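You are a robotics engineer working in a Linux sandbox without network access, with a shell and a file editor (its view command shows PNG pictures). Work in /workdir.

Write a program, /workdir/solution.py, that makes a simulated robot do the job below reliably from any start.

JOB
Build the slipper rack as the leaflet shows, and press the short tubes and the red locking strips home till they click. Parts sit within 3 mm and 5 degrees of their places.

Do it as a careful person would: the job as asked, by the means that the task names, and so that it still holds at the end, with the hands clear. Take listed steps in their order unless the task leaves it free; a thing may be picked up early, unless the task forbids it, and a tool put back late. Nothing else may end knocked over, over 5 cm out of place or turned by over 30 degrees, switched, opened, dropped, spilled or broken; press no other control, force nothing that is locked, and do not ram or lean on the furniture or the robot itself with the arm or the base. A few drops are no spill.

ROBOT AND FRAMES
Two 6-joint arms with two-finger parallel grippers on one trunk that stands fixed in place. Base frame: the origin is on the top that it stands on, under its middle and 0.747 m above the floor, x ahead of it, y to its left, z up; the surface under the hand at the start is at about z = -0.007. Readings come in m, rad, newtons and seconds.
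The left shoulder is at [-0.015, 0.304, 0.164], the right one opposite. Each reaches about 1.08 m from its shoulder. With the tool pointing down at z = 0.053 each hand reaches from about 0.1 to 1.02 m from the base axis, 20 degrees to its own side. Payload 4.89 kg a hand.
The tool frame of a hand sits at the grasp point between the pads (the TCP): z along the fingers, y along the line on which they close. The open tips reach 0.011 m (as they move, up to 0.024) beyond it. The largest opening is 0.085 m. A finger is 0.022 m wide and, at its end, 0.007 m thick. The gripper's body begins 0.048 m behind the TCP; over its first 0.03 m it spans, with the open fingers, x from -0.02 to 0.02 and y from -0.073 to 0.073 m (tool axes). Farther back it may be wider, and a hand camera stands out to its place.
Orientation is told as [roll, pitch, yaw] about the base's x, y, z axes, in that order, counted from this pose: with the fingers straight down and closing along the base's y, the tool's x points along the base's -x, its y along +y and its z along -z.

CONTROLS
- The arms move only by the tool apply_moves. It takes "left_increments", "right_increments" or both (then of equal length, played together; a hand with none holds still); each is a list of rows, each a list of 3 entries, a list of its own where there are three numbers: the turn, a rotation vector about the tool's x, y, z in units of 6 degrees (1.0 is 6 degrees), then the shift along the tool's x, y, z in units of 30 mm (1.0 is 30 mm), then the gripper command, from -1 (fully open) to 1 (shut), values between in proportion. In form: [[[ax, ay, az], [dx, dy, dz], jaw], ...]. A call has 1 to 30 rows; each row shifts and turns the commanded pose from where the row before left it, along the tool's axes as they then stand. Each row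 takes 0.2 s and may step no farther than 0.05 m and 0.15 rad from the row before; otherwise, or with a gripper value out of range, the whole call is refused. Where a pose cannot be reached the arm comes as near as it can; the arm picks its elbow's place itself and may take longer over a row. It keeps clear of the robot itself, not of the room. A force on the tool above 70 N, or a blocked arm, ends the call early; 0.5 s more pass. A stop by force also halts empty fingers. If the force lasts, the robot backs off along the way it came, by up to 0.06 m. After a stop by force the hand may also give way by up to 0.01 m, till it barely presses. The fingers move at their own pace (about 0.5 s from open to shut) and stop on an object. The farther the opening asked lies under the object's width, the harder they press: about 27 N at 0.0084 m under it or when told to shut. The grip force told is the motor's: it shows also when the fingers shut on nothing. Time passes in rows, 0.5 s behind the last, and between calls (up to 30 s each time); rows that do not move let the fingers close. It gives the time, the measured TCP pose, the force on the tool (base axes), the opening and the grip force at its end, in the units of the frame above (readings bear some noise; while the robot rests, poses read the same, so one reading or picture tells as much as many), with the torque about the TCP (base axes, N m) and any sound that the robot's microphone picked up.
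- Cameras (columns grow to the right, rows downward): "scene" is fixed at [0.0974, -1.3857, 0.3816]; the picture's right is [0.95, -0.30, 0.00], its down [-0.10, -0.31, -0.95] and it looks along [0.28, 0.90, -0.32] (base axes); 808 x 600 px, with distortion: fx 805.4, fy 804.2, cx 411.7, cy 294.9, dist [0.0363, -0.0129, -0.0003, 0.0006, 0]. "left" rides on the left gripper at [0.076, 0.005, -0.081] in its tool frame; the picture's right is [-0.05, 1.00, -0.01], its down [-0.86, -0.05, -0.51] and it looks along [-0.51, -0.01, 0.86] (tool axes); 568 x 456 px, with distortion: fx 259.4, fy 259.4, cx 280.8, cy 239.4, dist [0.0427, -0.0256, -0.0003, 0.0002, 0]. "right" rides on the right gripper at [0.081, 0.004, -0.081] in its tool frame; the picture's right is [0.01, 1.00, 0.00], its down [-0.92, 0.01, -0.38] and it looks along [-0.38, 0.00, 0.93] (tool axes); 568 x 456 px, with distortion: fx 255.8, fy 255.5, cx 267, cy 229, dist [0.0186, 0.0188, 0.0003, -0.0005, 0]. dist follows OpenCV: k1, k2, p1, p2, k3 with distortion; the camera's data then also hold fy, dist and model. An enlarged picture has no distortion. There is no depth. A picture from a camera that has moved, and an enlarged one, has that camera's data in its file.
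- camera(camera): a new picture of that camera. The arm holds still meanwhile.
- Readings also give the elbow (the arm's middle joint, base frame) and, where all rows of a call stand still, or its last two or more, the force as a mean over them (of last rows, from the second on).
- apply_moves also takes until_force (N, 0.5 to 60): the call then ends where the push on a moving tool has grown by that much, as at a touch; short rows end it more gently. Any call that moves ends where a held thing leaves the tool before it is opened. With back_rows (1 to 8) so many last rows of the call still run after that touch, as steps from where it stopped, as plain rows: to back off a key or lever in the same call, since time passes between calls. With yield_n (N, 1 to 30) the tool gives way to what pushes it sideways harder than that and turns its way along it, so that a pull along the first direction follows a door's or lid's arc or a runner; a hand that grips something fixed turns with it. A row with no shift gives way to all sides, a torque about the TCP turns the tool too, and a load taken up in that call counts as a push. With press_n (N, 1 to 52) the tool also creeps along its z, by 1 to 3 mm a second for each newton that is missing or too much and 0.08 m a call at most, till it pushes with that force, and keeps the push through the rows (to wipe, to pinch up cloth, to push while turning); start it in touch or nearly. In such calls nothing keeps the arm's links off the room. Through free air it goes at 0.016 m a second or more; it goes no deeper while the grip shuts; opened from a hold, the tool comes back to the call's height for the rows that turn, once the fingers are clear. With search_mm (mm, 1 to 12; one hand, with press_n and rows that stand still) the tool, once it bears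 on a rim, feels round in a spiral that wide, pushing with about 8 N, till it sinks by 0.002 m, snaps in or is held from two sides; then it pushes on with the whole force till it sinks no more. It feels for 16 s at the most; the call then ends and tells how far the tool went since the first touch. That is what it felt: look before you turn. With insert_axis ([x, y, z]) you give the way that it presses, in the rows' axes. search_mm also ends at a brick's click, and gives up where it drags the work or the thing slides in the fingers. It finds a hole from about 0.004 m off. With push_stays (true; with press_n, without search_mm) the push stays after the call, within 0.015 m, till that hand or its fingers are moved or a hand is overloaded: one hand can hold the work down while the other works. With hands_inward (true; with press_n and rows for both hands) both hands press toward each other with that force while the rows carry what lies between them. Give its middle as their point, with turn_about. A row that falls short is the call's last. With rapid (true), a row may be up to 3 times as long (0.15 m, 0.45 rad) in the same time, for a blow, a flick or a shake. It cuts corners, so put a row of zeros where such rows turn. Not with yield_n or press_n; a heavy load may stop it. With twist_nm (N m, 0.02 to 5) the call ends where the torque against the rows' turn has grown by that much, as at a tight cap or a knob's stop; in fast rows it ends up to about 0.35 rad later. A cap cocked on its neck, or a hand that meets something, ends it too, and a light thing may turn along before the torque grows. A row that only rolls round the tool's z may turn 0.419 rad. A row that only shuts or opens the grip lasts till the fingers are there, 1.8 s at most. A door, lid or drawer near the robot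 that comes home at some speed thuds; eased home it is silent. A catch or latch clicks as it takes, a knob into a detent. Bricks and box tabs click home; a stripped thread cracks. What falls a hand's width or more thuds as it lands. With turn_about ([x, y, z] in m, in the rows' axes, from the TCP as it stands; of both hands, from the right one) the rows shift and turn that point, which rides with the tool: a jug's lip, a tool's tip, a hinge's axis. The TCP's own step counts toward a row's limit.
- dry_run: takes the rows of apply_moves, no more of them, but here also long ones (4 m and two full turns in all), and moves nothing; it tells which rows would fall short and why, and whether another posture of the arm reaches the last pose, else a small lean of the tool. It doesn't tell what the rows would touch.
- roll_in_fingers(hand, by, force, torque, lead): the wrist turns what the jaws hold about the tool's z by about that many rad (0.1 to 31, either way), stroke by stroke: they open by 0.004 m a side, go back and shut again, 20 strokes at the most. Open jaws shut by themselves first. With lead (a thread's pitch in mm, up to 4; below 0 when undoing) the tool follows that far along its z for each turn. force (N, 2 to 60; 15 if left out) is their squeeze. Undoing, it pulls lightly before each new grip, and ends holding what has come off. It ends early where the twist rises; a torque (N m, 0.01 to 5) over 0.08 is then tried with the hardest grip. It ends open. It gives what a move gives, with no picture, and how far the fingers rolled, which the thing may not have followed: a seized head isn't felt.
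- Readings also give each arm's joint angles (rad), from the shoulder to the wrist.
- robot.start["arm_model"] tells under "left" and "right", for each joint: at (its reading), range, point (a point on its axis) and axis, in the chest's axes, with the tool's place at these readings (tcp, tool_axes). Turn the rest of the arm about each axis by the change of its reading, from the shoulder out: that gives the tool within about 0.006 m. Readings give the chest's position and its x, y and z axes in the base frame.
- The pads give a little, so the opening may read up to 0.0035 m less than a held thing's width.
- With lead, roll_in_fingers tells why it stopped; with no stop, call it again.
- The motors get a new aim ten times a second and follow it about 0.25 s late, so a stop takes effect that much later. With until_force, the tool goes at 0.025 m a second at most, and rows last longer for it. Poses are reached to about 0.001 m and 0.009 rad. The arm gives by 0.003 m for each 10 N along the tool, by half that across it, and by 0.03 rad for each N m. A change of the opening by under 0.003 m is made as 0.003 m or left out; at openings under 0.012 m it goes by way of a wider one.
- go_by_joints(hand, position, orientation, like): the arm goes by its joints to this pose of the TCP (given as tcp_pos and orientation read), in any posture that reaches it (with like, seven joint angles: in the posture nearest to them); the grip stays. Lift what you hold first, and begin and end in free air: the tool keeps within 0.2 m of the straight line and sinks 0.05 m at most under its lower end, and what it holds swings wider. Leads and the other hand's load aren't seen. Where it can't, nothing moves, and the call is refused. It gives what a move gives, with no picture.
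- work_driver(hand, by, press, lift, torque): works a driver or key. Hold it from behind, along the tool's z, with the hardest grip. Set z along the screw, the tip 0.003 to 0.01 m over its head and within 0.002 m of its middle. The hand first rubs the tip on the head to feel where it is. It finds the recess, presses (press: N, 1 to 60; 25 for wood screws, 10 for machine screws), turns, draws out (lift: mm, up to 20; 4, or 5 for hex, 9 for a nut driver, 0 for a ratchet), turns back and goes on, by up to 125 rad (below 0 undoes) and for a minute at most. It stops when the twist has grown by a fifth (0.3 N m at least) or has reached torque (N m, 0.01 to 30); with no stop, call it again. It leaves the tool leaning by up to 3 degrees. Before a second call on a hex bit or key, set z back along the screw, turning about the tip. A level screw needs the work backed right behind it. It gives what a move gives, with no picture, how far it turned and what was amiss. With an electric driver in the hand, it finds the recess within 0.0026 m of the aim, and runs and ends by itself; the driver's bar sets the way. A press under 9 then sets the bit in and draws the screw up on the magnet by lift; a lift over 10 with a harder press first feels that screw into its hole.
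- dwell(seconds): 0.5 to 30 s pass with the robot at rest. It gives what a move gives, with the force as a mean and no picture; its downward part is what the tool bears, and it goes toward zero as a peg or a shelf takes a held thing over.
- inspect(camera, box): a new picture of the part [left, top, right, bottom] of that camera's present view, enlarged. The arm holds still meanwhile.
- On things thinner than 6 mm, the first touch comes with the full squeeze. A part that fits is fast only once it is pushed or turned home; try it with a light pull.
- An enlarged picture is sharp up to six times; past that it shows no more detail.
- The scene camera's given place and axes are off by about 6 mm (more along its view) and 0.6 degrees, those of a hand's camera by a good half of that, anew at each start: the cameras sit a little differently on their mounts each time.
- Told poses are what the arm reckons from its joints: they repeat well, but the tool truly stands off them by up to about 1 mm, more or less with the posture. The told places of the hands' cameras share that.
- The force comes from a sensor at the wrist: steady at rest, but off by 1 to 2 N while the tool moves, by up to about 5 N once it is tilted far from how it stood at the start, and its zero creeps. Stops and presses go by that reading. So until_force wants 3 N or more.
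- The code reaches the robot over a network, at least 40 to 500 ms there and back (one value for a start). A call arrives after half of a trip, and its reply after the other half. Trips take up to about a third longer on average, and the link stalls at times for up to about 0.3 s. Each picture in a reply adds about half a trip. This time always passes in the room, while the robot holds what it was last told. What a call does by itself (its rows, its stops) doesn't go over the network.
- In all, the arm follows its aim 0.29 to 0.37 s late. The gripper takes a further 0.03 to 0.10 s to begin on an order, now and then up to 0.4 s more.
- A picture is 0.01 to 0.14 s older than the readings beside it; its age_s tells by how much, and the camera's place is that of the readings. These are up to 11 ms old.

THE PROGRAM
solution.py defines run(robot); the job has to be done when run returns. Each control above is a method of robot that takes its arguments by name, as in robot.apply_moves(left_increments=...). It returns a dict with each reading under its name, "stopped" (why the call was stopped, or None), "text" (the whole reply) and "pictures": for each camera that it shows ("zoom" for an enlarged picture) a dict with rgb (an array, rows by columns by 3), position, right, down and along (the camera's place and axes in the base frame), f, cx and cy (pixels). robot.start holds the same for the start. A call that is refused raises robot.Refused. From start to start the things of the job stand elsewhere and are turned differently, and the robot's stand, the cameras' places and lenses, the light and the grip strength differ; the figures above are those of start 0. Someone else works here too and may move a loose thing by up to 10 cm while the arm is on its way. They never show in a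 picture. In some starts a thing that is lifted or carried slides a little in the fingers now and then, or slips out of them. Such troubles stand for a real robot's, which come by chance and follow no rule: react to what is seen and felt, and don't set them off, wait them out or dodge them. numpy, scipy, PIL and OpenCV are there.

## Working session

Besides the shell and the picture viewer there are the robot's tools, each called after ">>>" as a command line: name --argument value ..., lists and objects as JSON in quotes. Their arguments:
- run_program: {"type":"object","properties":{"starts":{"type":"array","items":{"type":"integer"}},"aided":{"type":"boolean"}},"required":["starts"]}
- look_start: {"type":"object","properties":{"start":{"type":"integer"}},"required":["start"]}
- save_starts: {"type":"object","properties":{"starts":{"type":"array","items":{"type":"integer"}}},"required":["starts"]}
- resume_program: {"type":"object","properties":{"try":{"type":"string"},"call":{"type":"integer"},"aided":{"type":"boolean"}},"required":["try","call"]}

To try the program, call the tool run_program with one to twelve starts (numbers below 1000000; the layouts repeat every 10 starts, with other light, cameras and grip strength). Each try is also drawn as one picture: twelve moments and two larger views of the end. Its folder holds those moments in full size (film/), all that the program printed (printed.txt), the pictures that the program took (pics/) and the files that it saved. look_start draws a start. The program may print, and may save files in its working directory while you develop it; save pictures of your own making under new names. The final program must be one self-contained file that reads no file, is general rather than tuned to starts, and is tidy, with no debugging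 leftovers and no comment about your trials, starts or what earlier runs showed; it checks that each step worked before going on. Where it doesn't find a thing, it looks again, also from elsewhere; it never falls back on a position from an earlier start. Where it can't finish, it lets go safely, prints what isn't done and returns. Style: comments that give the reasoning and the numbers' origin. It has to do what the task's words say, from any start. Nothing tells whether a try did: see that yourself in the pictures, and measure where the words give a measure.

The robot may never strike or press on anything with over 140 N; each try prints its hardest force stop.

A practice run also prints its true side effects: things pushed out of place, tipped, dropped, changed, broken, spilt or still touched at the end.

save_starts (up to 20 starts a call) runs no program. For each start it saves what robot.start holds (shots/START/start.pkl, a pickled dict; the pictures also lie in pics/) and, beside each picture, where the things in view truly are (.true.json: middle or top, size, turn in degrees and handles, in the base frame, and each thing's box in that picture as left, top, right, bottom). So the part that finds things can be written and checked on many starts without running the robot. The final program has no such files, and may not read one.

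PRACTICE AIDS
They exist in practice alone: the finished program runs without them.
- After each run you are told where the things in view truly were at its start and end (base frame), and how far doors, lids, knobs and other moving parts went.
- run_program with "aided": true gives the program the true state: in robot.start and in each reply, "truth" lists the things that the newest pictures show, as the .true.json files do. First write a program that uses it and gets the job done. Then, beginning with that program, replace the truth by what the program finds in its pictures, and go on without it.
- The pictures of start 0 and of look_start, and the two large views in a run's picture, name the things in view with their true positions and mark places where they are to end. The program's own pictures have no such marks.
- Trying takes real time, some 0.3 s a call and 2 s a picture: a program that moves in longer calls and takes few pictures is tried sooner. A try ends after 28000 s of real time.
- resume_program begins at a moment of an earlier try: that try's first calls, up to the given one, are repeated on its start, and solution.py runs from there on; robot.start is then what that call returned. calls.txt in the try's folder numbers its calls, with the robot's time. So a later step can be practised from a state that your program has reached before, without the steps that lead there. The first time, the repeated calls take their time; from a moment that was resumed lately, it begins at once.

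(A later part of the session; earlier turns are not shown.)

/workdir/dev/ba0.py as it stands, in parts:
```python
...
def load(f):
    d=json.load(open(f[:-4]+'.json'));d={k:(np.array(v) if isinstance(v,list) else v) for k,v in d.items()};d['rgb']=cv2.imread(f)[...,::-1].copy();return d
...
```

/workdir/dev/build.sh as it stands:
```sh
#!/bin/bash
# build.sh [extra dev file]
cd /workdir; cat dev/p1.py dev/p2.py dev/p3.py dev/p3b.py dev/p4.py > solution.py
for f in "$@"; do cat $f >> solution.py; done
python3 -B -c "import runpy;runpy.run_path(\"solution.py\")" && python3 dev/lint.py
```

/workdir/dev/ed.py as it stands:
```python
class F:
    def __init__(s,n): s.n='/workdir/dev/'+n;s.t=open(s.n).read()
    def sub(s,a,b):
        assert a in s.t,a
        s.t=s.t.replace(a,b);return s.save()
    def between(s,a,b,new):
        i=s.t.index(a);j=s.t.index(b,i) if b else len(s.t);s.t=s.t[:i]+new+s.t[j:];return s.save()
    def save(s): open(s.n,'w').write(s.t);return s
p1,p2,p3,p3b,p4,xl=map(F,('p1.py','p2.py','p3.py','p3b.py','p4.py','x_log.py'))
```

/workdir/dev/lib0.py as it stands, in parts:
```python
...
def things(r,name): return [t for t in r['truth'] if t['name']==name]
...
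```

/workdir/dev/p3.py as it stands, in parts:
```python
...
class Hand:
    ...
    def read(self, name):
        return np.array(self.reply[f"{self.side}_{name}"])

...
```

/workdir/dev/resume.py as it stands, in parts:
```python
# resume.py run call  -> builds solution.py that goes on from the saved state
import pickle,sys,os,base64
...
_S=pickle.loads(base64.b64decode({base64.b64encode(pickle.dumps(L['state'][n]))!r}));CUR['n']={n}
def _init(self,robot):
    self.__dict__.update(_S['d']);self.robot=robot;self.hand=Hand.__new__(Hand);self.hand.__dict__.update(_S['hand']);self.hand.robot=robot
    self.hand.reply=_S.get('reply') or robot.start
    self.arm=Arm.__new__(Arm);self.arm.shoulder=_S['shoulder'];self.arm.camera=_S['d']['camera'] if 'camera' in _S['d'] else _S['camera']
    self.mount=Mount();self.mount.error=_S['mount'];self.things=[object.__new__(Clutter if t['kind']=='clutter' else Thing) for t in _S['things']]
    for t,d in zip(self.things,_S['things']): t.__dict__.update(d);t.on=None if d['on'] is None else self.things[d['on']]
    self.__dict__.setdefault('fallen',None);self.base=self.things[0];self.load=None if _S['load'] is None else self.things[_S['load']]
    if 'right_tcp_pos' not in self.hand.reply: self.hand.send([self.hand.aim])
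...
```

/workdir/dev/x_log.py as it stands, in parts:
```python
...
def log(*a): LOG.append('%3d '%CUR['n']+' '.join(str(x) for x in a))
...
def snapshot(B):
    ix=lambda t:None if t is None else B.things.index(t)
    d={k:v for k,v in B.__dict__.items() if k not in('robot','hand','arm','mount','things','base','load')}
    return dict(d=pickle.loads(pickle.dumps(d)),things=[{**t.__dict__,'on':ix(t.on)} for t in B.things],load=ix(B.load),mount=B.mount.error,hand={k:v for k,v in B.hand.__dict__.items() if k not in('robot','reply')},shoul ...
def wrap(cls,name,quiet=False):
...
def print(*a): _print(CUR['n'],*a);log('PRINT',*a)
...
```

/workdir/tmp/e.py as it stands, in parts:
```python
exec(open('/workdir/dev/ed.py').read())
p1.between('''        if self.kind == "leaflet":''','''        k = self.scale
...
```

```bash
cd /workdir; sed -n 1,300p dev/p4.py
```

```text
# ------------------------------------------------------------------------- looking and travelling

CRUISE = 0.26   # hand and load travel above this; the tallest things on the bench are bottles of 0.23

# How far each of the six coordinates of a pose is in doubt.
ON_BENCH = (0.01, 0.01, 0, 0, 0, 0.05)
ASKEW = (0.01, 0.01, 0.0007, 0.003, 0.003, 0.05)       # also by the arm's own error in its present posture
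FALLEN = (0.01, 0.01, 0.004, 0.05, 0.05, 0.05)
IN_HAND = (0.005, 0.0005, 0.005, 0.002, 0.05, 0.003)   # the pads leave a part free in their plane only
ENDWISE = (0.005, 0.0005, 0.0003, 0, 0.002, 0.003)     # one view of a level tube doesn't tell its height
IN_RACK = (0.002, 0.002, 0.002, 0.02, 0.02, 0.02)


class Workplace:
    """Keeps track of the things on the bench, and takes the right hand safely among them."""

    def __init__(self, robot):
        self.robot, self.hand, self.arm, self.mount = robot, Hand(robot, "right"), Arm(robot.start), Mount()
        self.things, self.base, self.floor = [], None, -0.007
        self.load = self.hold = None   # the part in the hand, and the tool's pose in its frame

    def every(self, kind):
        return [thing for thing in self.things if thing.kind == kind]

    def besides(self, *left_out):
        return [thing for thing in self.things if thing not in left_out]

    def move(self, thing, pose):
        """Notes a thing's new pose; what stands in it has moved along."""
        for other in self.things:
            if other.on is thing:
                other.pose = pose @ inv(thing.pose) @ other.pose
        thing.pose = pose

    def load_balls(self):
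        return self.load.at(inv(self.hold)).balls() if self.load else np.zeros((0, 4))

    def room(self, poses, touched=None, droop=0.0):
        opening = self.hand.opening or self.hand.read("grip_width")
        return self.arm.room(poses, opening, self.besides(self.load, touched), self.floor,
                             self.load_balls() + (0, 0, 0, droop))

    def route(self, start, goal):
        """The path up, across and down with the most room, the lower and shorter if it has enough."""
        balls = np.vstack([hand_balls(self.hand.opening), self.load_balls()])
        lifts = [self.floor + CRUISE - (apply(pose, balls[:, :3])[:, 2] - balls[:, 3]).min() for pose in (start, goal)]
        options = []
        for extra, bow in itertools.product((0, 0.06, 0.12), (0, 0.08, 0.16)):
            first, last = (raised(pose, max(lift + extra, 0)) for pose, lift in zip((start, goal), lifts))
            stances = np.linspace(*self.arm.stances([first, last]), 40)
            stances[:, 1] += bow * np.sin(np.linspace(0, np.pi, 40))   # swings a long load wide of the arm
            across = list(self.arm.poses(stances))
            # A long part that turns in the fingers hangs up to 2 cm lower.
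            options.append((self.room(across, droop=0.02), line(start, first) + across + line(last, goal)))
            if options[-1][0] > COMFORT:
                break
        return max(options, key=lambda option: round(option[0], 3))[1]

    def travel(self, goal):
        """Takes the hand to a pose if there is a free way. Gives whether there was."""
        start = self.hand.aim
        near = length((goal - start)[:2, 3]) < 0.1 and length(offset(start, goal)[3:]) < 0.6
        path = line(start, goal)
        if not near or self.room(path) < 0.9 * min(self.room([start, goal]), COMFORT):
            path = self.route(start, goal)
        if self.room(path) < min(0, self.room([start]) - 0.001) or not self.hand.reaches(path):
            return False
        self.hand.follow(path, 0.03 if self.load else 0.04)
        return True

    def view_of(self, picture):
        return View(picture, camera_pose(picture) @ inv(self.arm.camera), self.hand.read("grip_width"), self.mount)

    def look(self):
        return self.view_of(self.robot.camera(camera="right")["pictures"]["right"])

    def enlarged(self, view, points):
        """A sharper view of that part of the present view in which the points lie."""
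        pixels, size = view.project(points), np.array(view.light.shape[::-1])
        half = size * min(((np.ptp(pixels, axis=0) + 60) / size).max(), 1) / 2
        middle = np.clip((pixels.min(0) + pixels.max(0)) / 2, half, size - half)
        box = [int(value) for value in (*middle - half, *middle + half)]
        return self.view_of(self.robot.inspect(camera="right", box=box)["pictures"]["zoom"])

    def look_at(self, spot, height, yaw=0.0, slant=0.0):
        """A view of a spot (x, y) on the bench in a list, empty if the hand can't get there. The spot
        comes to lie a little above the picture's middle, clear of the fingers."""
        tilt = np.arctan2(-self.arm.camera[0, 2], self.arm.camera[2, 2]) - 0.17
        for outward, higher in ((0, 0), (0.06, 0.03), (-0.08, 0.03), (0.14, 0.06)):
            eye = [*spot[:2], self.floor] + (height + higher) * (Z - np.tan(slant) * turn(Z, yaw)[:3, 0])
            pose = (flat(*eye + outward * X, yaw) @ turn(Y, tilt - slant) @ DOWN @ shift(*-self.arm.camera[:3, 3]))
            if self.room([pose]) > 0 and self.travel(pose):
                return [self.look()]
        return []

    def track(self, thing, views, freedom=ON_BENCH):
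        """Refits a thing near where it was. Gives whether it is there."""
        bars = [bar for bar in self.every("bar") if bar.on is thing]
        if thing is self.base:
            self.move(thing, flat(*thing.pose[:2, 3], self.floor, yaw_of(thing.pose)))
            freedom = ASKEW
        freedom = (np.reshape(freedom, (2, 3)) @ np.abs(thing.pose[:3, :3])).ravel()   # into the thing's own axes
        best, best_pose = 0.55, None
        for step in (shift(), shift(0.004), shift(-0.004), shift(0, 0.004), shift(0, -0.004)):
            trial = thing.at(step @ thing.pose)
            share = fit(views, trial, freedom, self.besides(thing, thing.on, *bars), (0.005, 0.003, 0.002, 0.001),
                        [bar.at(step @ bar.pose) for bar in bars]).max()
            if share > best + 0.03:
                best, best_pose = share, trial.pose
            if share > 0.9:
                break
        if best_pose is not None:
            self.move(thing, best_pose)
        return best_pose is not None

    def sightings(self, thing, views, window, yaws, count):
        """Things like this one on the bench within the window that are none of the others, the plainest first."""
        found = []
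        for _, pose in scan(views, thing, window, yaws, count):
            trial = thing.at(pose)
            share = fit(views, trial, ON_BENCH, (), (0.008, 0.005, 0.003, 0.002, 0.001)).max()
            if share > 0.6:
                found.append((share + scores(views, trial, trial.pose[None], 0)[0], trial))
        known = [other for other in self.every(thing.kind) if other is not thing]
        fresh = []
        for _, trial in sorted(found, key=lambda pair: -pair[0]):
            if gaps(trial.pose[None, :3, 3], 0, known + fresh)[0] > 0.004:
                fresh.append(trial)
        return fresh

    def find_part(self, part, views, window, guesses):
        """Finds a part at one of the guessed poses, or lying any way within the window. Gives whether it did."""
        others = [thing for thing in self.besides(part) if thing.kind != "clutter"]
        solid = [thing for thing in others if (part.kind, thing.kind) != ("tube", "rest")]
        lying = part.at(shift(z=self.floor + RODS.get(part.kind, (0, 0))[1] * part.scale))
        trials = [part.at(pose) for pose in guesses]
        for _, pose in scan(views[:1], lying, window, spread(np.pi if part.kind == "bar" else 1.6, 0.02), 24):
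            trial = part.at(propped(views, part.at(pose)))
            # Slats, rails and the other parts have the same straight edges.
            if np.median(gaps(np.linspace(*trial.ends(), 9), 0, solid)) > 0.003:
                trials.append(trial)
        marks = [fit(views, trial, FALLEN, others, (0.004, 0.003, 0.002, 0.001)).mean()
                 + scores(views, trial, trial.pose[None], 0)[0] for trial in trials]
        if max(marks, default=0) < 1.05:
            return False
        part.pose, part.on = trials[np.argmax(marks)].pose, None
        if np.abs(part.ends() - lying.ends())[:, 2].max() < 0.005:
            part.pose = flat(*part.pose[:2, 3], 0, yaw_of(part.pose)) @ lying.pose
        return True

    def find(self, thing, views, window, guesses=()):
        if thing.kind in ENGAGEMENT:
            return self.find_part(thing, views, window, guesses or [thing.pose])
        found = self.sightings(thing, views, window, spread(0.8, 0.025), 4)
        if found:
            self.move(thing, found[0].pose)
        return self.track(thing, views)

    def locate(self, thing, guesses=()):
        """Looks for a thing that isn't where it was, from three sides and then farther afield: someone
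        may have moved it by 10 cm, or it has fallen and rolled. Its neighbours may have been knocked."""
        for step in ((0, 0), (-0.1, 0.25), (-0.1, -0.25), (0.15, 0.1), (0.15, -0.1), (-0.18, 0), (0, 0.5), (0, -0.5)):
            x, y = np.clip(thing.pose[:2, 3] + step, (0.12, -1.05), (0.5, 0.2))
            half = 0.14 + length(thing.ends()[0] - thing.pose[:3, 3])
            corners = np.array([(x + a * half, y + b * half, self.floor) for a, b in CORNERS])
            views = [self.enlarged(view, corners) for aside in ((0, -0.03), (0.1, -0.16), (-0.1, -0.16))
                     for view in self.look_at(np.add((x, y), aside), 0.46, -np.pi / 2)]
            if len(views) < 2:
                continue
            window = (x - 0.18, x + 0.18, y - 0.18, y + 0.18)
            for other in self.besides(thing, self.load):
                if (not other.on and other.kind in BULK and length(other.pose[:2, 3] - (x, y)) < 0.16
                        and not self.track(other, views)):
                    self.find(other, views, window)
            if self.find(thing, views, window, guesses):
                return
        raise Missing(f"a {thing.kind} was not found")

    def take_stock(self, views):
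        """Finds everything else in the views, once the base is known. Gives whether all is there."""
        k, (x, y) = self.base.scale, self.base.pose[:2, 3]
        self.things, bench = [self.base], (0.05, 0.6, -1.05, 0.15)
        for kind, number, window, turns in (("holder", 1, bench, 1.6), ("rest", 1, bench, 1.6), ("bar", 2, bench, np.pi),
                                            ("strip", 2, bench, 1.6),
                                            ("leaflet", 1, (x + 0.11, x + 0.35, y - 0.3, y + 0.3), 0.4)):
            found = self.sightings(Thing(kind, shift(z=self.floor), k), views, window, spread(turns, 0.025), 8)[:number]
            self.things += found
        for holder in self.every("holder"):
            self.things += [Thing("post", holder.pose @ shift(i * HOLDER_PITCH * k, 0, (HOLDER_FLOOR + POST_HALF) * k)
                                  @ UPRIGHT, k, holder) for i in (-1.5, -0.5, 0.5, 1.5)]
        for rest in self.every("rest"):
            self.things += [Thing("tube", rest.pose @ shift(0, i * REST_PITCH * k, REST_TOP * k), k, rest)
                            for i in range(-2, 3)]
        return len(self.things) == 17

    def survey(self):
        """Finds the kit. The base, seen from many sides, also tells the kit's scale, the bench's
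        height and how the camera truly sits."""
        self.hand.go(raised(self.hand.aim, max(0.36 - self.hand.aim[2, 3], 0)))
        for attempt in range(3):
            views = [view for y, yaw in ((-0.98, -1.57), (-0.8, 0), (-0.6, 0), (-0.37, 0), (-0.1, 0))
                     for view in self.look_at((0.3 + 0.03 * attempt, y + 0.04 * attempt), 0.46, yaw, 0.05)]
            (_, pose), k = max(((scan(views[-3:], Thing("base", shift(z=self.floor), k), (0.15, 0.55, -0.6, -0.15),
                                      spread(0.8, 0.03))[0], k) for k in np.arange(0.88, 1.13, 0.03)),
                               key=lambda option: option[0][0])
            self.base = Thing("base", pose, k)
            reaches = (0.012, 0.008, 0.005, 0.003, 0.002, 0.001, 0.001)
            fit(views[-3:], self.base, (0.02, 0.02, 0.005, 0, 0, 0.1), (), reaches, calibrate=True)
            self.floor = self.base.pose[2, 3]
            self.take_stock(views)
            slanted = [view for yaw, slant in ((1.57, 0.4), (1.57, -0.2), (-1.57, 0.5), (-1.57, -0.2))
                       for view in self.look_at(self.base.pose[:2, 3] + [0.03, 0], 0.41, yaw, slant)]
            shares = fit(views[-3:] + slanted, self.base, (0.02, 0.02, 0.02, 0, 0, 0.1), self.every("post"), reaches,
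                         calibrate=True)
            self.floor = self.base.pose[2, 3]
            if len(slanted) > 2 and shares.min() > 0.6 and self.take_stock(views):
                leaflet = self.every("leaflet")[0]
                self.things.append(Clutter(views + slanted, self.besides(leaflet), leaflet, self.arm.shoulder))
                return
            self.mount.error = np.eye(4)
        raise Missing("not all of the kit was found")


# -------------------------------------------------------------------------------------- building

CLEAR = 0.07      # this far over a grasp, the fingers are clear of the part and the camera sees it
HOVER = 0.018     # this far over the mouth of its place, a part is clear of it even if it has slid
SEATED = 0.0035   # a part that has missed its place lies at least 6 mm too high, the pins' height


class Builder(Workplace):
    """Builds the rack, and takes up a step again if it didn't work."""

    def __init__(self, robot):
        super().__init__(robot)
        self.site, self.leeway = None, LEAFLET_PUSH   # where to build, and how far the leaflet may still go
        self.picked_from = self.fallen = None         # where the last part was picked up; a part that is astray

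    def push_leaflet(self, distance):
        """Pushes the leaflet back with both finger tips, low down so that it doesn't tip."""
        leaflet, hand = self.every("leaflet")[0], self.hand
        hand.open_to(0.085)
        for height, tilt in itertools.product((0.045, 0.06, 0.08), (0, 0.2)):
            touch = leaflet.pose @ shift(height * np.tan(LEAFLET_LEAN), 0, height) @ turn(Y, tilt) @ DOWN @ shift(0.011, 0, -0.011)
            start, end = (shift(*leaflet.pose[:3, 0] * way) @ touch for way in (-0.008, distance))
            if self.room(line(start, end), leaflet) > 0.01 and self.travel(raised(start, 0.03)):
                hand.feel([start], TOUCH)
                hand.feel([end], 2 * TOUCH)
                self.move(leaflet, leaflet.pose @ shift((hand.pose - touch)[:3, 3] @ leaflet.pose[:3, 0]))
                hand.go(raised(hand.aim, 0.04))
                self.leeway -= distance
                return
        self.leeway = 0
        raise Trouble("the leaflet is out of reach")

    def make_room(self):
        """Slides the base out of the shoulder housing's sweep."""
        base, hand, leaflet = self.base, self.hand, self.every("leaflet")[0]
        for _ in range(4):
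            loose = [thing for thing in self.besides(base, leaflet) if thing.on is not base]
            site, push = choose_site(base, leaflet, self.leeway, loose, self.arm.shoulder)
            if push:
                self.push_leaflet(push)
            if length(base.ends() - base.at(site).ends()).max() > 0.004:
                self.grip(base, site)
                hand.feel([site @ inv(base.pose) @ hand.aim], 2 * TOUCH)
                self.release()
                if not self.track(base, [self.look()]):
                    self.locate(base)
            if length(base.ends() - base.at(site).ends()).max() < 0.005:
                self.site = site
                return
        raise Trouble("the base didn't slide")

    def plan(self, part, goal):
        """The easiest grasp that the controller agrees to: the hold, and the turns of part and goal that suit it."""
        verdicts = {}
        for _, hold, start, end in grasps(self.arm, part, goal, self.besides(part), self.floor)[:40]:
            for pose in (start @ hold, end @ hold):
                if pose.tobytes() not in verdicts:
                    verdicts[pose.tobytes()] = self.hand.reaches(self.route(self.hand.aim, pose))
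                if not verdicts[pose.tobytes()]:
                    break
            else:
                return hold, inv(part.pose) @ start, inv(goal) @ end
        raise Trouble(f"no grasp of a {part.kind} is within reach")

    def grip(self, part, goal):
        """Shuts the fingers on a part so that it can be taken to the goal. Gives the turn of the goal
        that suits the hold."""
        hand = self.hand
        hold, same, suited = self.plan(part, goal)
        hand.opening = approach_width(part)
        above = raised(part.pose @ same @ hold, CLEAR)
        if not self.travel(above):
            raise Trouble(f"there is no way to a {part.kind}")
        view = self.look()
        sought = part.on or part   # steel shows faint edges, so a tube is placed by the stand that it is in
```

```bash
cd /workdir; sed -n '301,$p' dev/p4.py; cat dev/lg.py dev/v.py
```

```text
        if self.track(sought, [view]):
            grasp, sought = part.pose @ same @ hold @ inv(view.tool) @ hand.aim, part
            if (not hand.feel([raised(grasp, CLEAR - 0.008), grasp], TOUCH)
                    and abs(hand.open_to(0) - WIDTH[part.kind] * part.scale) < 0.004):
                part.pose, part.on = part.pose @ same, None
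                # The pads centre and align the part, but leave it as it lay within their plane.
                self.hold = hold @ nudge(offset(part.pose @ hold, hand.pose) * [1, 0, 1, 0, 1, 0])
                self.load, self.picked_from, hand.holds = part, part.pose, True
                return suited
            hand.open_to(approach_width(part))
            hand.go(above)
        self.locate(sought)
        raise Trouble(f"a {part.kind} was not where it had been")

    def release(self):
        hand, part = self.hand, self.load
        self.move(part, hand.pose @ inv(self.hold))
        self.load, hand.holds = None, False
        hand.open_to(approach_width(part))
        hand.go(raised(hand.aim, CLEAR), 0.02)

    def free_hand(self):
        """After a step that went wrong: puts the part back where it came from, or finds where it fell."""
        part, hand = self.load, self.hand
        if part and (part is self.base or hand.clicked):
            self.release()
        elif part and hand.holds:
            hand.go(raised(hand.aim, 0.03), 0.015)
            self.travel(raised(self.picked_from @ self.hold, 0.04))
            hand.feel([raised(hand.aim, self.floor - hand.aim[2, 3])], TOUCH)
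            self.release()
        elif part:   # till it is found, it counts as lying under the bench, in nothing's way
            self.load, self.fallen, part.pose = None, part, shift(*hand.pose[:2, 3], self.floor - 0.2)
        if self.fallen:
            self.locate(self.fallen, [self.picked_from, self.base.pose @ self.open_places()[0].pose])
            self.fallen = None

    def gauge(self, part, view):
        """Measures a part that is, or just was, in the fingers, in which it may have slid."""
        if part.kind in RODS:
            ends = sorted(part.ends(), key=lambda end: length(end - view.eye))
            freedom, span = (IN_HAND, 1) if part.kind == "post" else (ENDWISE, 0.17)
            view = self.enlarged(view, ends[0] + np.outer((-0.04, span), ends[1] - ends[0]))
            for _ in range(2):
                place_by_ends(view, part, freedom)
                share = fit([view], part, freedom, (), (0.002, 0.0015, 0.001, 0.0005))[0]
        else:
            slides = list(itertools.product(spread(0.016, 0.002), [0], spread(0.012, 0.002), [0], spread(0.2, 0.04), [0]))
            slid = part.at(best_of([view], part, part.pose @ nudge(slides), 2.0))
            share, slid_share = (fit([view], trial, IN_HAND)[0] for trial in (part, slid))
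            if slid_share > share:
                part.pose, share = slid.pose, slid_share
        return share > 0.5

    def height_over(self, goal):
        """How far the hand is above where it would be with its load at the goal."""
        return (self.hand.pose - goal @ self.hold)[2, 3]

    def lower_tube(self, goal, grip):
        """A long tube has under 1 mm of play at each end. So its far end goes in first, a little short
        of the notch's wall; then it is drawn toward that wall till the near end drops in too."""
        hand, k = self.hand, self.load.scale
        goal = goal @ (roll := turn(X, -np.arctan2(goal[2, 1], goal[2, 2])))
        grip, lift = inv(roll) @ grip, NOTCH_DEPTH * k + 0.002
        slanted = shift(z=lift / 2) @ turn(Y, lift / (2 * TUBE_HALF * k))
        path = [goal @ shift(-0.003, 0, lift) @ slanted @ grip, goal @ shift(-0.003) @ slanted @ grip]
        for inward in np.arange(0, 0.005, 0.001):
            hand.feel(path + [goal @ shift(inward) @ slanted @ grip, goal @ shift(inward, 0, -0.005) @ grip],
                      TOUCH, 0.003)
            if self.height_over(goal @ inv(roll)) < SEATED:
                return
            hand.go(raised(hand.aim, 0.004), rest=0)
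            path = []

    def set_in(self, slot):
        """Lowers the load into its place, told in the base's frame."""
        part, hand, base = self.load, self.hand, self.base
        engagement = ENGAGEMENT[part.kind] * part.scale
        for attempt in range(7):
            if not self.travel(raised(base.pose @ slot @ self.hold, engagement + HOVER)):
                raise Trouble(f"there is no way to the place of a {part.kind}")
            view = self.look()
            part.pose = view.tool @ inv(self.hold)
            if self.gauge(part, view):
                self.hold = inv(part.pose) @ view.tool
            part.pose = view.tool @ inv(self.hold)
            if not self.track(base, [view]):
                self.locate(base)
                continue
            goal, grip = base.pose @ slot, inv(part.pose) @ hand.aim
            error = offset(part.pose, raised(goal, engagement + HOVER))
            if length(error[:3]) + 0.1 * length(error[3:]) > 0.007 + 0.001 * attempt:
                continue
            if part.kind == "tube":
                self.lower_tube(goal, grip)
            else:
                hand.feel([raised(goal, height) @ grip for height in (engagement + 0.01, -0.006)], TOUCH, 0.003)
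            if hand.clicked or self.height_over(goal) < SEATED:
                return
            hand.go(raised(goal, engagement + 0.01) @ grip, 0.01, 0)
        raise Trouble(f"a {part.kind} didn't go in")

    def check_seat(self, part, slot):
        """Looks at a part that has been let go: it has to lie in its place."""
        base, view = self.base, self.look()
        self.track(base, [view])
        place = part.at(base.pose @ slot)
        part.pose = place.pose
        if part.kind == "tube":   # an end that is 2 mm out leaves the other lying on the notch's wall
            fits = not self.gauge(part, view) or abs(offset(place.pose, part.pose)[0]) < 0.0023
        else:
            fits = self.track(part, [view], IN_RACK) and length(part.ends() - place.ends()).max() < SEATED
        if not fits:
            raise Trouble(f"a {part.kind} doesn't lie in its place")

    def press_on(self, spot):
        """Presses on a spot with the tips of the shut fingers."""
        hand = self.hand
        yaw = np.arctan2(-hand.aim[0, 1], hand.aim[1, 1])
        hand.open_to(0)
        for tilt, spin in itertools.product((0, 0.2, -0.2, 0.4, -0.4), sorted(spread(np.pi, np.pi / 8), key=abs)):
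            touch = flat(*spot, yaw + spin) @ DOWN @ turn(Y, tilt) @ shift(z=-TIP)
            if self.room([raised(touch, 0.01)]) > 0 and self.travel(raised(touch, 0.02)):
                hand.feel([raised(touch, -0.005)], TOUCH, 0.003)
                hand.press()
                hand.go(raised(touch, 0.04))
                return

    def build_in(self, part, slot):
        """Takes a part to its place, told in the base's frame, and presses it home if it has to click."""
        hand, base = self.hand, self.base
        if not hand.clicked:
            slot = slot @ self.grip(part, base.pose @ slot)
            hand.go(raised(hand.aim, 0.045), 0.015, rest=0)
            self.set_in(slot)
            if part.kind == "post":   # the grip passes on 25 to 30 N before it slips
                hand.press()
            self.release()
        if not hand.clicked and part.kind != "post":
            self.check_seat(part, slot)
        part.pose = base.pose @ slot
        if part.kind in ("post", "strip"):
            top = part.pose[:3, 3] + (POST_HALF if part.kind == "post" else STRIP_TOP) * part.scale * Z
            for along in (0, 0) if part.kind == "post" else (0, SOCKET_X, -SOCKET_X, 0):
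                if not hand.clicked:
                    self.press_on(top + along * part.scale * part.pose[:3, 0])
            if not hand.clicked:
                raise Trouble(f"a {part.kind} didn't click")
        part.on, hand.clicked = base, False

    def open_places(self):
        """The places that no part is built into yet, in building order and in the base's frame."""
        return rack_parts(self.base.at(np.eye(4)))[sum(thing.on is self.base for thing in self.things):]

    def build(self):
        self.survey()
        for place in self.open_places():
            tried = []
            for tries_left in range(6, -1, -1):
                try:
                    self.free_hand()
                    if self.site is None or length(offset(self.site, self.base.pose)[:3]) > 0.015:
                        self.make_room()
                    # A stray part comes first, as it may be in the way; one that failed thrice, last.
                    part = min((thing for thing in self.every(place.kind) if thing.on is not self.base),
                               key=lambda thing: (tried.count(thing) // 3, thing not in tried, bool(thing.on)))
                    tried.append(part)
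                    self.build_in(part, place.pose)
                    break
                except (Trouble, self.robot.Refused) as trouble:
                    if not tries_left:
                        raise
                    print(f"Trying again: {trouble}.")

    def stand_clear(self):
        if self.hand.holds:
            self.free_hand()
        self.hand.go(raised(self.hand.aim, max(0.36 - self.hand.aim[2, 3], 0)))


def park_left(robot):
    """The left hand starts over the long tubes; it goes up and to its own side."""
    left = Hand(robot, "left")
    up = raised(left.aim, max(0.38 - left.aim[2, 3], 0))
    left.follow(line(left.aim, up) + line(up, shift(0.42, 0.33, 0.4) @ DOWN))


def run(robot):
    builder = Builder(robot)
    for steps in ((lambda: park_left(robot), builder.build), (builder.stand_clear,)):
        try:
            for step in steps:
                step()
        except (Trouble, Missing, robot.Refused) as trouble:
            print(f"Giving up: {trouble}.")
    missing = [place.kind for place in builder.open_places()] if builder.base else ["all parts"]
    print(f"Not built in: {', '.join(missing)}." if missing else "The rack is built.")
# lg.py run from to : compact log (of several track fits on one picture only the best is shown)
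import sys,re
L=open(f'/workdir/runs/{sys.argv[1]}/log.txt').read().splitlines();a,b=int(sys.argv[2]),int(sys.argv[3]) if len(sys.argv)>3 else 9999
out=[]
for l in L:
    n=l.split()[0] if l.split() else ''
    if not n.isdigit() or not a<=int(n)<=b: continue
    l=re.sub(r' +',' ',l).replace('TRUE-ERR','E').replace('[ ','[').replace(' ]',']')
    m=re.match(r' ?(\d+ fit \w+ \w+) \[([\d.]+)',l)
    if m and out and out[-1][0]==m[1]:
        if float(m[2])>out[-1][1]: out[-1]=(m[1],float(m[2]),l)
    else: out.append((m[1],float(m[2]),l) if m else (None,0,re.sub(r' T \[.*?\]','',l)))
print('\n'.join(o[2][:230] for o in out))
exec(open('/workdir/dev/t0.py').read())
def loadrun(run):
    return pickle.load(open(f'/workdir/runs/{run}/log.pkl','rb'))
def getview(run,L,n,mount=None):
    F=sorted(glob.glob(f'/workdir/runs/{run}/pics/*.png'),key=lambda g:int(g.split('/')[-1].split('_')[0]));f=F[len(F)-len(L['pics'])+list(L['pics']).index(n)]
    p=json.load(open(f[:-4]+'.json'));p['rgb']=cv2.imread(f)[...,::-1].copy();m=Mount()
    m.error=L['fits'][-1]['mount'] if mount is None else mount
    v=View(p,*L['pics'][n],m);v.raw=p['rgb'];v.n=n;return v
if __name__=='__main__':
    # v.py run cols zoom n n n   (negative n: no overlay)
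    run=sys.argv[1];L=loadrun(run);ims=[]
    for n in map(int,sys.argv[4:]):
        v=getview(run,L,abs(n));im=draw(v,[Thing(f['kind'],f['after'],f['k']) for f in L['fits'] if n in f['n']],float(sys.argv[3]));cv2.putText(im,str(n),(3,14),0,.5,(0,255,255));ims.append(im)
    show(ims,int(sys.argv[2]))
```

```bash
cd /workdir; python3 - <<'E'
exec(open('dev/ed.py').read())
xl.sub("'things','base','load')}","'things','base','load','fallen')}")
xl.sub("load=ix(B.load),","load=ix(B.load),fallen=ix(B.fallen),")
r=F('resume.py')
r.sub("self.__dict__.setdefault('fallen',None);","self.fallen=None if _S.get('fallen') is None else self.things[_S['fallen']];")
E
python3 dev/resume.py 016_start22; python3 dev/resume.py 016_start22 187 | tail -3; cat dev/t0.py; ls runs
```

```text
[30, 47, 66, 86, 105, 124, 141, 160, 179, 187, 197, 215, 232, 249]
NO ATTR {'TOP', 'append', 'CELL'}
lines 1427 long [96, 150, 490, 602, 656, 811, 1113, 1174, 1276]
import sys,pickle,time,json,glob
exec(open('/workdir/dev/p1.py').read());exec(open('/workdir/dev/p2.py').read())
np.set_printoptions(precision=4,suppress=True,linewidth=160)
def survey(n):
    d=pickle.load(open(f'/workdir/runs/009_start{n}/survey.pkl','rb'));m=Mount();vs=[]
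    for e in d:
        p=dict(e['pic']);p['rgb']=cv2.imdecode(p['rgb'],1);v=View(p,e['tool'],e['opening'],m);v.raw=p['rgb'];v.name=e['name'];v.truth=e['truth'];vs.append(v)
    return vs
def truths(vs):
    out={}
    for v in vs:
        for t in v.truth: out[(t['name'],tuple(t.get('centre',t.get('top'))))]=t
    return list(out.values())
def draw(view,things,zoom=2,crop=None):
    im=cv2.resize(np.ascontiguousarray(view.raw[...,::-1]),None,fx=zoom,fy=zoom,interpolation=cv2.INTER_CUBIC);allp=[]
    for th in things:
        p,d,u=outline(th,apply(inv(th.pose),view.eye[None]));px=view.project(apply(th.pose,p[u]));allp.append(px)
        for q in px: cv2.circle(im,tuple(int(v) for v in ((q+0.5)*zoom-0.5)*16),14,(255,0,255),-1,cv2.LINE_AA,4)
    if crop:
        a=np.vstack(allp);c=(a.min(0)+a.max(0))/2*zoom;im=cv2.getRectSubPix(im,(crop,crop),tuple(map(float,c)))
    return im
def show(ims,cols):
    h=max(i.shape[0] for i in ims);w=max(i.shape[1] for i in ims)
    ims=[np.pad(i,((0,h-i.shape[0]),(0,w-i.shape[1]),(0,0))) for i in ims]
    while len(ims)%cols: ims.append(ims[0]*0)
    cv2.imwrite('/workdir/tmp/a.png',np.vstack([np.hstack(ims[k:k+cols]) for k in range(0,len(ims),cols)]))
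002_start4
003_start4
004_start7
004_start8
005_start10
006_start10
007_start10
008_start4
009_start1
009_start10
009_start2
009_start3
009_start4
009_start5
009_start6
009_start7
009_start8
009_start9
010_start4
011_start1
011_start2
012_start1
012_start3
013_start5
013_start6
013_start7
013_start8
014_start25
014_start26
015_start26
015_start27
016_start22
016_start27
017_start22
```

>>> resume_program --try "016_start22" --call 187 --aided true

```text
start 22: the program ran to its end; ended at 771 s after 156 calls; force stops 0; side effects: none; picture: runs/018_start22/film.png
truly, at the start (base frame, m): slipper rack base middle [0.267, -0.418, 0.013], turned -91.0 degrees; side bar middle [0.163, -0.712, 0.013], turned -88.0 degrees; side bar middle [0.208, -0.758, 0.013], turned -88.0 degrees; long tube middle [0.449, -0.08, 0.011], turned 158.0 degrees; long tube middle [0.433, -0.119, 0.011], turned 158.0 degrees; long tube middle [0.417, -0.158, 0.011], turned 158.0 degrees; long tube middle [0.401, -0.197, 0.011], turned 158.0 degrees; long tube middle [0.385, -0.235, 0.011], turned 158.0 degrees; short tube middle [0.179, -0.633, 0.068], turned -136.0 degrees; short tube middle [0.225, -0.634, 0.068], turned 174.0 degrees; short tube middle [0.271, -0.636, 0.068], turned -141.0 degrees; short tube middle [0.317, -0.637, 0.068], turned 144.0 degrees; locking strip middle [0.13, -0.831, -0.001], turned -112.0 degrees; locking strip middle [0.226, -0.921, -0.001], turned -112.0 degrees; washing-up liquid middle [0.394, -0.872, 0.106], turned -123.0 degrees; shoe cleaner spray middle [0.621, 0.013, 0.106], turned 6.0 degrees
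truly, at the end (base frame, m): slipper rack base middle [0.352, -0.446, 0.013], turned -95.0 degrees; side bar middle [0.341, -0.584, 0.15], turned 85.0 degrees; side bar middle [0.363, -0.308, 0.15], turned -95.0 degrees; long tube middle [0.284, -0.44, 0.157], turned 85.0 degrees; long tube middle [0.318, -0.443, 0.157], turned 85.0 degrees; long tube middle [0.353, -0.446, 0.157], turned -95.0 degrees; long tube middle [0.387, -0.449, 0.157], turned -95.0 degrees; long tube middle [0.419, -0.452, 0.157], turned -95.0 degrees; short tube middle [0.459, -0.316, 0.078], turned 76.0 degrees; short tube middle [0.435, -0.592, 0.078], turned 53.0 degrees; short tube middle [0.269, -0.3, 0.078], turned 54.0 degrees; short tube middle [0.246, -0.576, 0.078], turned 73.0 degrees; locking strip middle [0.341, -0.584, 0.17], turned -95.0 degrees; locking strip middle [0.363, -0.308, 0.17], turned 85.0 degrees; leaflet middle [0.55, -0.551, 0.126], turned -93.0 degrees; tube holder middle [0.248, -0.635, 0.006], turned -92.0 degrees
truly, parts that move: brown mailer left lid wing turns from 90 (shut) to 0 (open) degrees: 0 at the start, 0 to 0 on the way, 0 at the end
343 The rack is built.
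343 calls 343 real 301s
```

```bash
cd /workdir; python3 dev/lg.py 018_start22 187
```

```text
199 fit track rest [1. 0.98 0.98] [-0.6 1.6 0.0 0.0 -0.0 2.5] 
199 find tube False 1.05 (0.67) [444.8 -82.9 18.2] E [-4.2 -2.9 7.2] dz 14 | 0.99 (0.55) [399.7 -199.6 14.1] E [-0.3 -2.6 3.1] dz 14 | 0.97 (0.52) [400.5 -192.9 0.3] E [0.5 4.1 -10.7] dz 14
211 find tube True 1.13 (0.67) [400.0 -194.5 11.0] E [-0.0 2.5 0.0] dz 14 | 1.00 (0.54) [409.4 -53.3 -2.8] E [-39.6 26.7 -13.8] dz 14 | 0.92 (0.64) [307.9 206.4 11.3] E [-141.1 286.4 0.3] dz 14
211 locate tube None [49.9 -17.0 217.3 3.1 14.9 -391.6] E [-0.0 2.5 0.0] dz 14
211 > build_in tube [34.0 0.0 163.0]
213 hold [-54.0 0.0 16.0] stance [[0.34, 0.36, 0.11, -0.01, 1.56, 0.73], [-0.67, 0.3, 0.25, -0.0, 1.57, -2.15]]
216 fit track tube [0.78] [1.1 -2.3 0.1 0.0 -0.0 4.2] E [0.1 -0.1 0.1] dz 14 
217 mv [351.0 -176.5 27.5] F [0.3 1. -0.2] w [18.9] 
219 > set_in [34.0 -0.0 163.0]
224 gauge tube True [1.] [-0.5 -0.3 0.0 -0.0 0.1 1.0] E [0.2 0.9 0.3] dz 17
224 fit track base [1.] [0.1 0.0 -0.2 1.4 1.7 -0.2] E [0.2 0.8 0.6] 
225 mv [382.1 -500.8 173.0] F [0.2 0. 0.7] w [11.5] row 18 : F by as muc
225 over tube [1.1]
225 over tube [1.1]
228 fit track base [0.98] [0.0 0.1 0.2 2.5 1.5 0.0] E [0.3 0.9 0.9] 
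229 seat tube True [0.9] [0.1 -0.5 0.0 -0.0 0.1 1.1] E [-0.2 0.7 -0.1] dz 14
229 > build_in tube [0.0 0.0 163.0]
231 hold [-54.0 0.0 16.0] stance [[0.42, 0.39, 0.11, 0.0, 1.57, 0.81], [-0.74, 0.27, 0.25, -0.0, 1.57, -2.22]]
234 fit track rest [0.91] [0.2 -1.6 -0.0 0.0 0.0 1.8] E [-1.4 -0.3 0.8] 
235 mv [366.0 -138.3 27.0] F [0.5 0.6 0.6] w [19.6] 
237 > set_in [-0.0 -0.0 163.0]
242 gauge tube True [0.95] [0.4 -0.3 -0.0 0.0 -0.2 0.6] E [-0.1 0.7 1.6] dz 15
242 fit track base [1.] [-0.1 -0.3 -0.1 0.9 1.5 -0.4] E [0.1 0.7 0.6] 
243 mv [348.2 -499.2 172.6] F [0.1 0.4 0.5] w [11.5] row 18 : F by as muc
243 over tube [0.8]
243 over tube [0.8]
246 fit track base [0.99] [0.2 0.4 0.0 1.6 1.4 -0.3] E [0.4 1.0 0.8] 
247 seat tube True [0.95] [-0.1 -0.5 0.0 -0.0 0.0 1.3] E [0.1 0.6 -0.2] dz 14
247 > build_in tube [-34.0 0.0 163.0]
249 hold [-54.0 0.0 16.0] stance [[0.48, 0.43, 0.11, 0.0, 1.57, 0.87], [-0.41, 0.23, 0.25, -0.0, 1.57, 1.24]]
252 fit track rest [0.9] [0.2 0.2 0.0 -0.0 0.0 -0.6] E [-1.1 -0.1 0.8] 
253 mv [382.0 -98.9 27.2] F [-0.5 0. 0.4] w [19.6] 
255 > set_in [-34.0 -0.0 163.0]
259 gauge tube True [1.] [0.3 -0.3 0.0 -0.0 0.1 1.2] E [-1.0 0.5 0.9] dz 14
259 fit track base [0.98] [-0.6 -0.1 -0.3 -0.1 2.7 0.1] E [-0.2 1.1 0.5] 
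260 mv [323.4 -388.7 173.4] F [0.3 0.4 0.6] w [11.5] row 18 : F by as muc
260 over tube [1.2]
260 over tube [1.2]
263 fit track base [0.98] [0.0 0.6 -0.4 2.4 1.6 -0.0] E [-0.1 1.6 0.4] 
264 seat tube True [1.] [0.1 0.2 -0.0 -0.0 -0.1 -1.2] E [-0.6 1.0 -0.6] dz 14
264 > build_in tube [-68.0 0.0 163.0]
266 hold [-54.0 0.0 16.0] stance [[0.54, 0.47, 0.11, -0.0, 1.57, 0.93], [-0.47, 0.19, 0.25, -0.0, 1.57, 1.19]]
269 fit track rest [0.96] [-0.0 -0.6 0.0 -0.0 0.0 0.0] E [-1.4 -0.7 0.8] 
270 mv [397.6 -60.7 26.8] F [0.4 0.6 0.2] w [19.6] 
272 > set_in [-68.0 0.0 163.0]
276 gauge tube True [1.] [0.4 -0.2 0.0 -0.0 0.1 0.6] E [-0.3 0.7 0.9] dz 15
276 fit track base [0.95] [0.1 0.1 -0.4 1.4 1.6 -0.0] E [-0.0 1.7 0.4] 
277 mv [289.3 -385.7 172.4] F [-0.1 0.7 0.9] w [11.5] row 18 : F by as muc
277 over tube [0.8]
277 over tube [0.8]
280 fit track base [0.99] [0.0 -0.2 -0.7 1.7 1.5 -0.3] E [-0.0 1.5 0.1] 
281 seat tube True [1.] [0.1 0.1 0.0 -0.0 0.0 0.8] E [-0.5 1.0 -0.8] dz 14
281 > build_in strip [0.0 138.0 170.0]
283 hold [-68.0 0.0 25.5] stance [[-1.4, 0.56, 0.1, -0.0, 1.57, 2.14], [-0.07, 0.23, 0.27, -0.0, 1.57, 0.02]]
286 fit track strip [0.85] [-2.6 -0.4 -0.0 -0.0 -0.0 0.5] E [-1.9 2.0 0.8] 
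287 mv [286.5 -945.9 18.4] F [-0.5 0.4 0.4] w [36.3] 
289 > set_in [0.0 138.0 170.0]
293 gauge strip True [0.93] [-1.4 -0.2 -7.0 0.0 60.4 1.7] E [0.0 0.1 -1.5] tilt 5
293 fit track base [0.87] [-0.3 -0.6 0.2 3.5 -0.1 1.4] E [-0.4 1.0 1.0] 
296 gauge strip True [0.93] [-0.2 -0.0 -0.3 -0.0 11.3 0.2] E [0.4 0.1 -1.4] tilt 1
296 fit track base [0.9] [0.1 0.3 0.3 2.9 0.6 -0.4] E [-0.3 1.3 1.1] 
297 mv [296.1 -301.5 193.2] F [0.2 -0.2 -1.] w [25.9] row 11 : F by as muc
297 over strip [1.4]
300 fit track base [0.94] [-0.1 -0.5 -0.2 1.5 0.1 0.0] E [-0.4 0.9 0.6] 
300 fit track strip [1.] [0.4 0.3 0.2 3.3 -0.9 2.8] E [-0.3 0.4 -1.0] 
300 > press_on 
304 mv [363.6 -308.2 200.6] F [-0.3 0.2 1.1] w [0.0] row 9 : F by as much
309 mv [364.1 -308.1 199.1] F [-4.1 1.1 52.8] w [0.0] ['heard: snap'] 
311 > build_in strip [0.0 -138.0 170.0]
313 hold [-30.0 0.0 27.9] stance [[-1.44, 0.48, 0.08, -0.24, 1.96, 2.14], [-0.7, 0.43, 0.25, -0.38, 1.82, 2.57]]
317 fit track strip [1.] [2.1 -0.2 -0.0 -0.0 0.0 0.3] E [2.2 0.2 0.8] 
318 mv [160.2 -842.1 21.1] F [-0.8 1. 0.9] w [35.9] 
320 > set_in [0.0 -138.0 170.0]
323 gauge strip True [1.] [3.0 -0.3 -1.4 0.1 -3.3 -0.3] E [-0.6 0.3 -0.5]
323 fit track base [0.87] [0.5 0.2 0.7 1.6 2.1 2.9] E [0.2 1.0 1.4] 
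324 mv [373.8 -585.8 196.7] F [-0.6 2.2 1.3] w [25.9] row 10 : F by as muc
324 over strip [3.6]
328 gauge strip True [1.] [0.1 -0.0 -0.1 0.0 -0.4 -0.2] E [-0.7 0.9 -0.6]
328 fit track base [0.9] [-0.2 -0.4 0.9 1.4 2.2 0.6] E [-0.0 0.6 1.7] 
329 mv [373.8 -586.0 196.3] F [-0.6 1.8 2.3] w [25.9] row 10 : F by as muc
329 over strip [2.8]
332 fit track base [0.84] [-0.1 -2.0 0.3 -2.1 1.4 -0.1] E [-0.3 2.7 1.1] 
332 fit track strip [1.] [0.2 2.0 0.2 -4.7 -2.6 1.0] E [-0.5 0.5 -0.4] 
332 > press_on 
336 mv [341.8 -580.6 200.5] F [-0.1 0.9 1.2] w [0.0] row 9 : F by as much
340 mv [341.4 -580.7 199.3] F [-3.4 5.6 42.5] w [0.0] ['heard: snap'] 
343 PRINT The rack is built.
```

View /workdir/runs/018_start22/film.png

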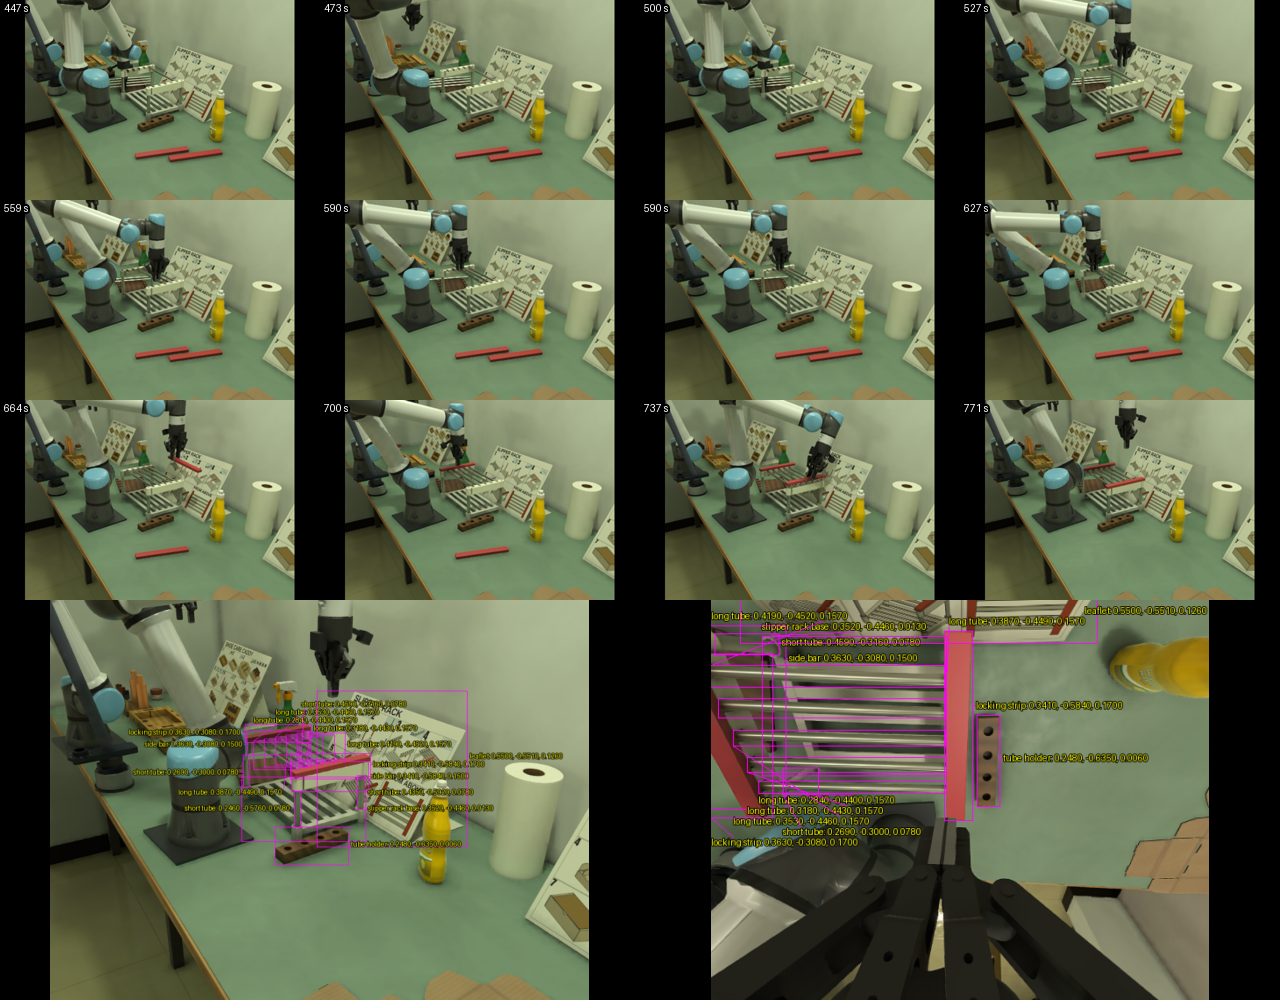

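```bash
cd /workdir; python3 - <<'E'
import pickle
L=pickle.load(open('runs/018_start22/log.pkl','rb'))
print([f['n'] for f in L['finds']])
E
python3 dev/v.py 018_start22 3 1 -191 -195 -199 -203 -207 -211 2>&1 | tail -2
```

```text
[[191, 195, 199], [203, 207, 211]]
```

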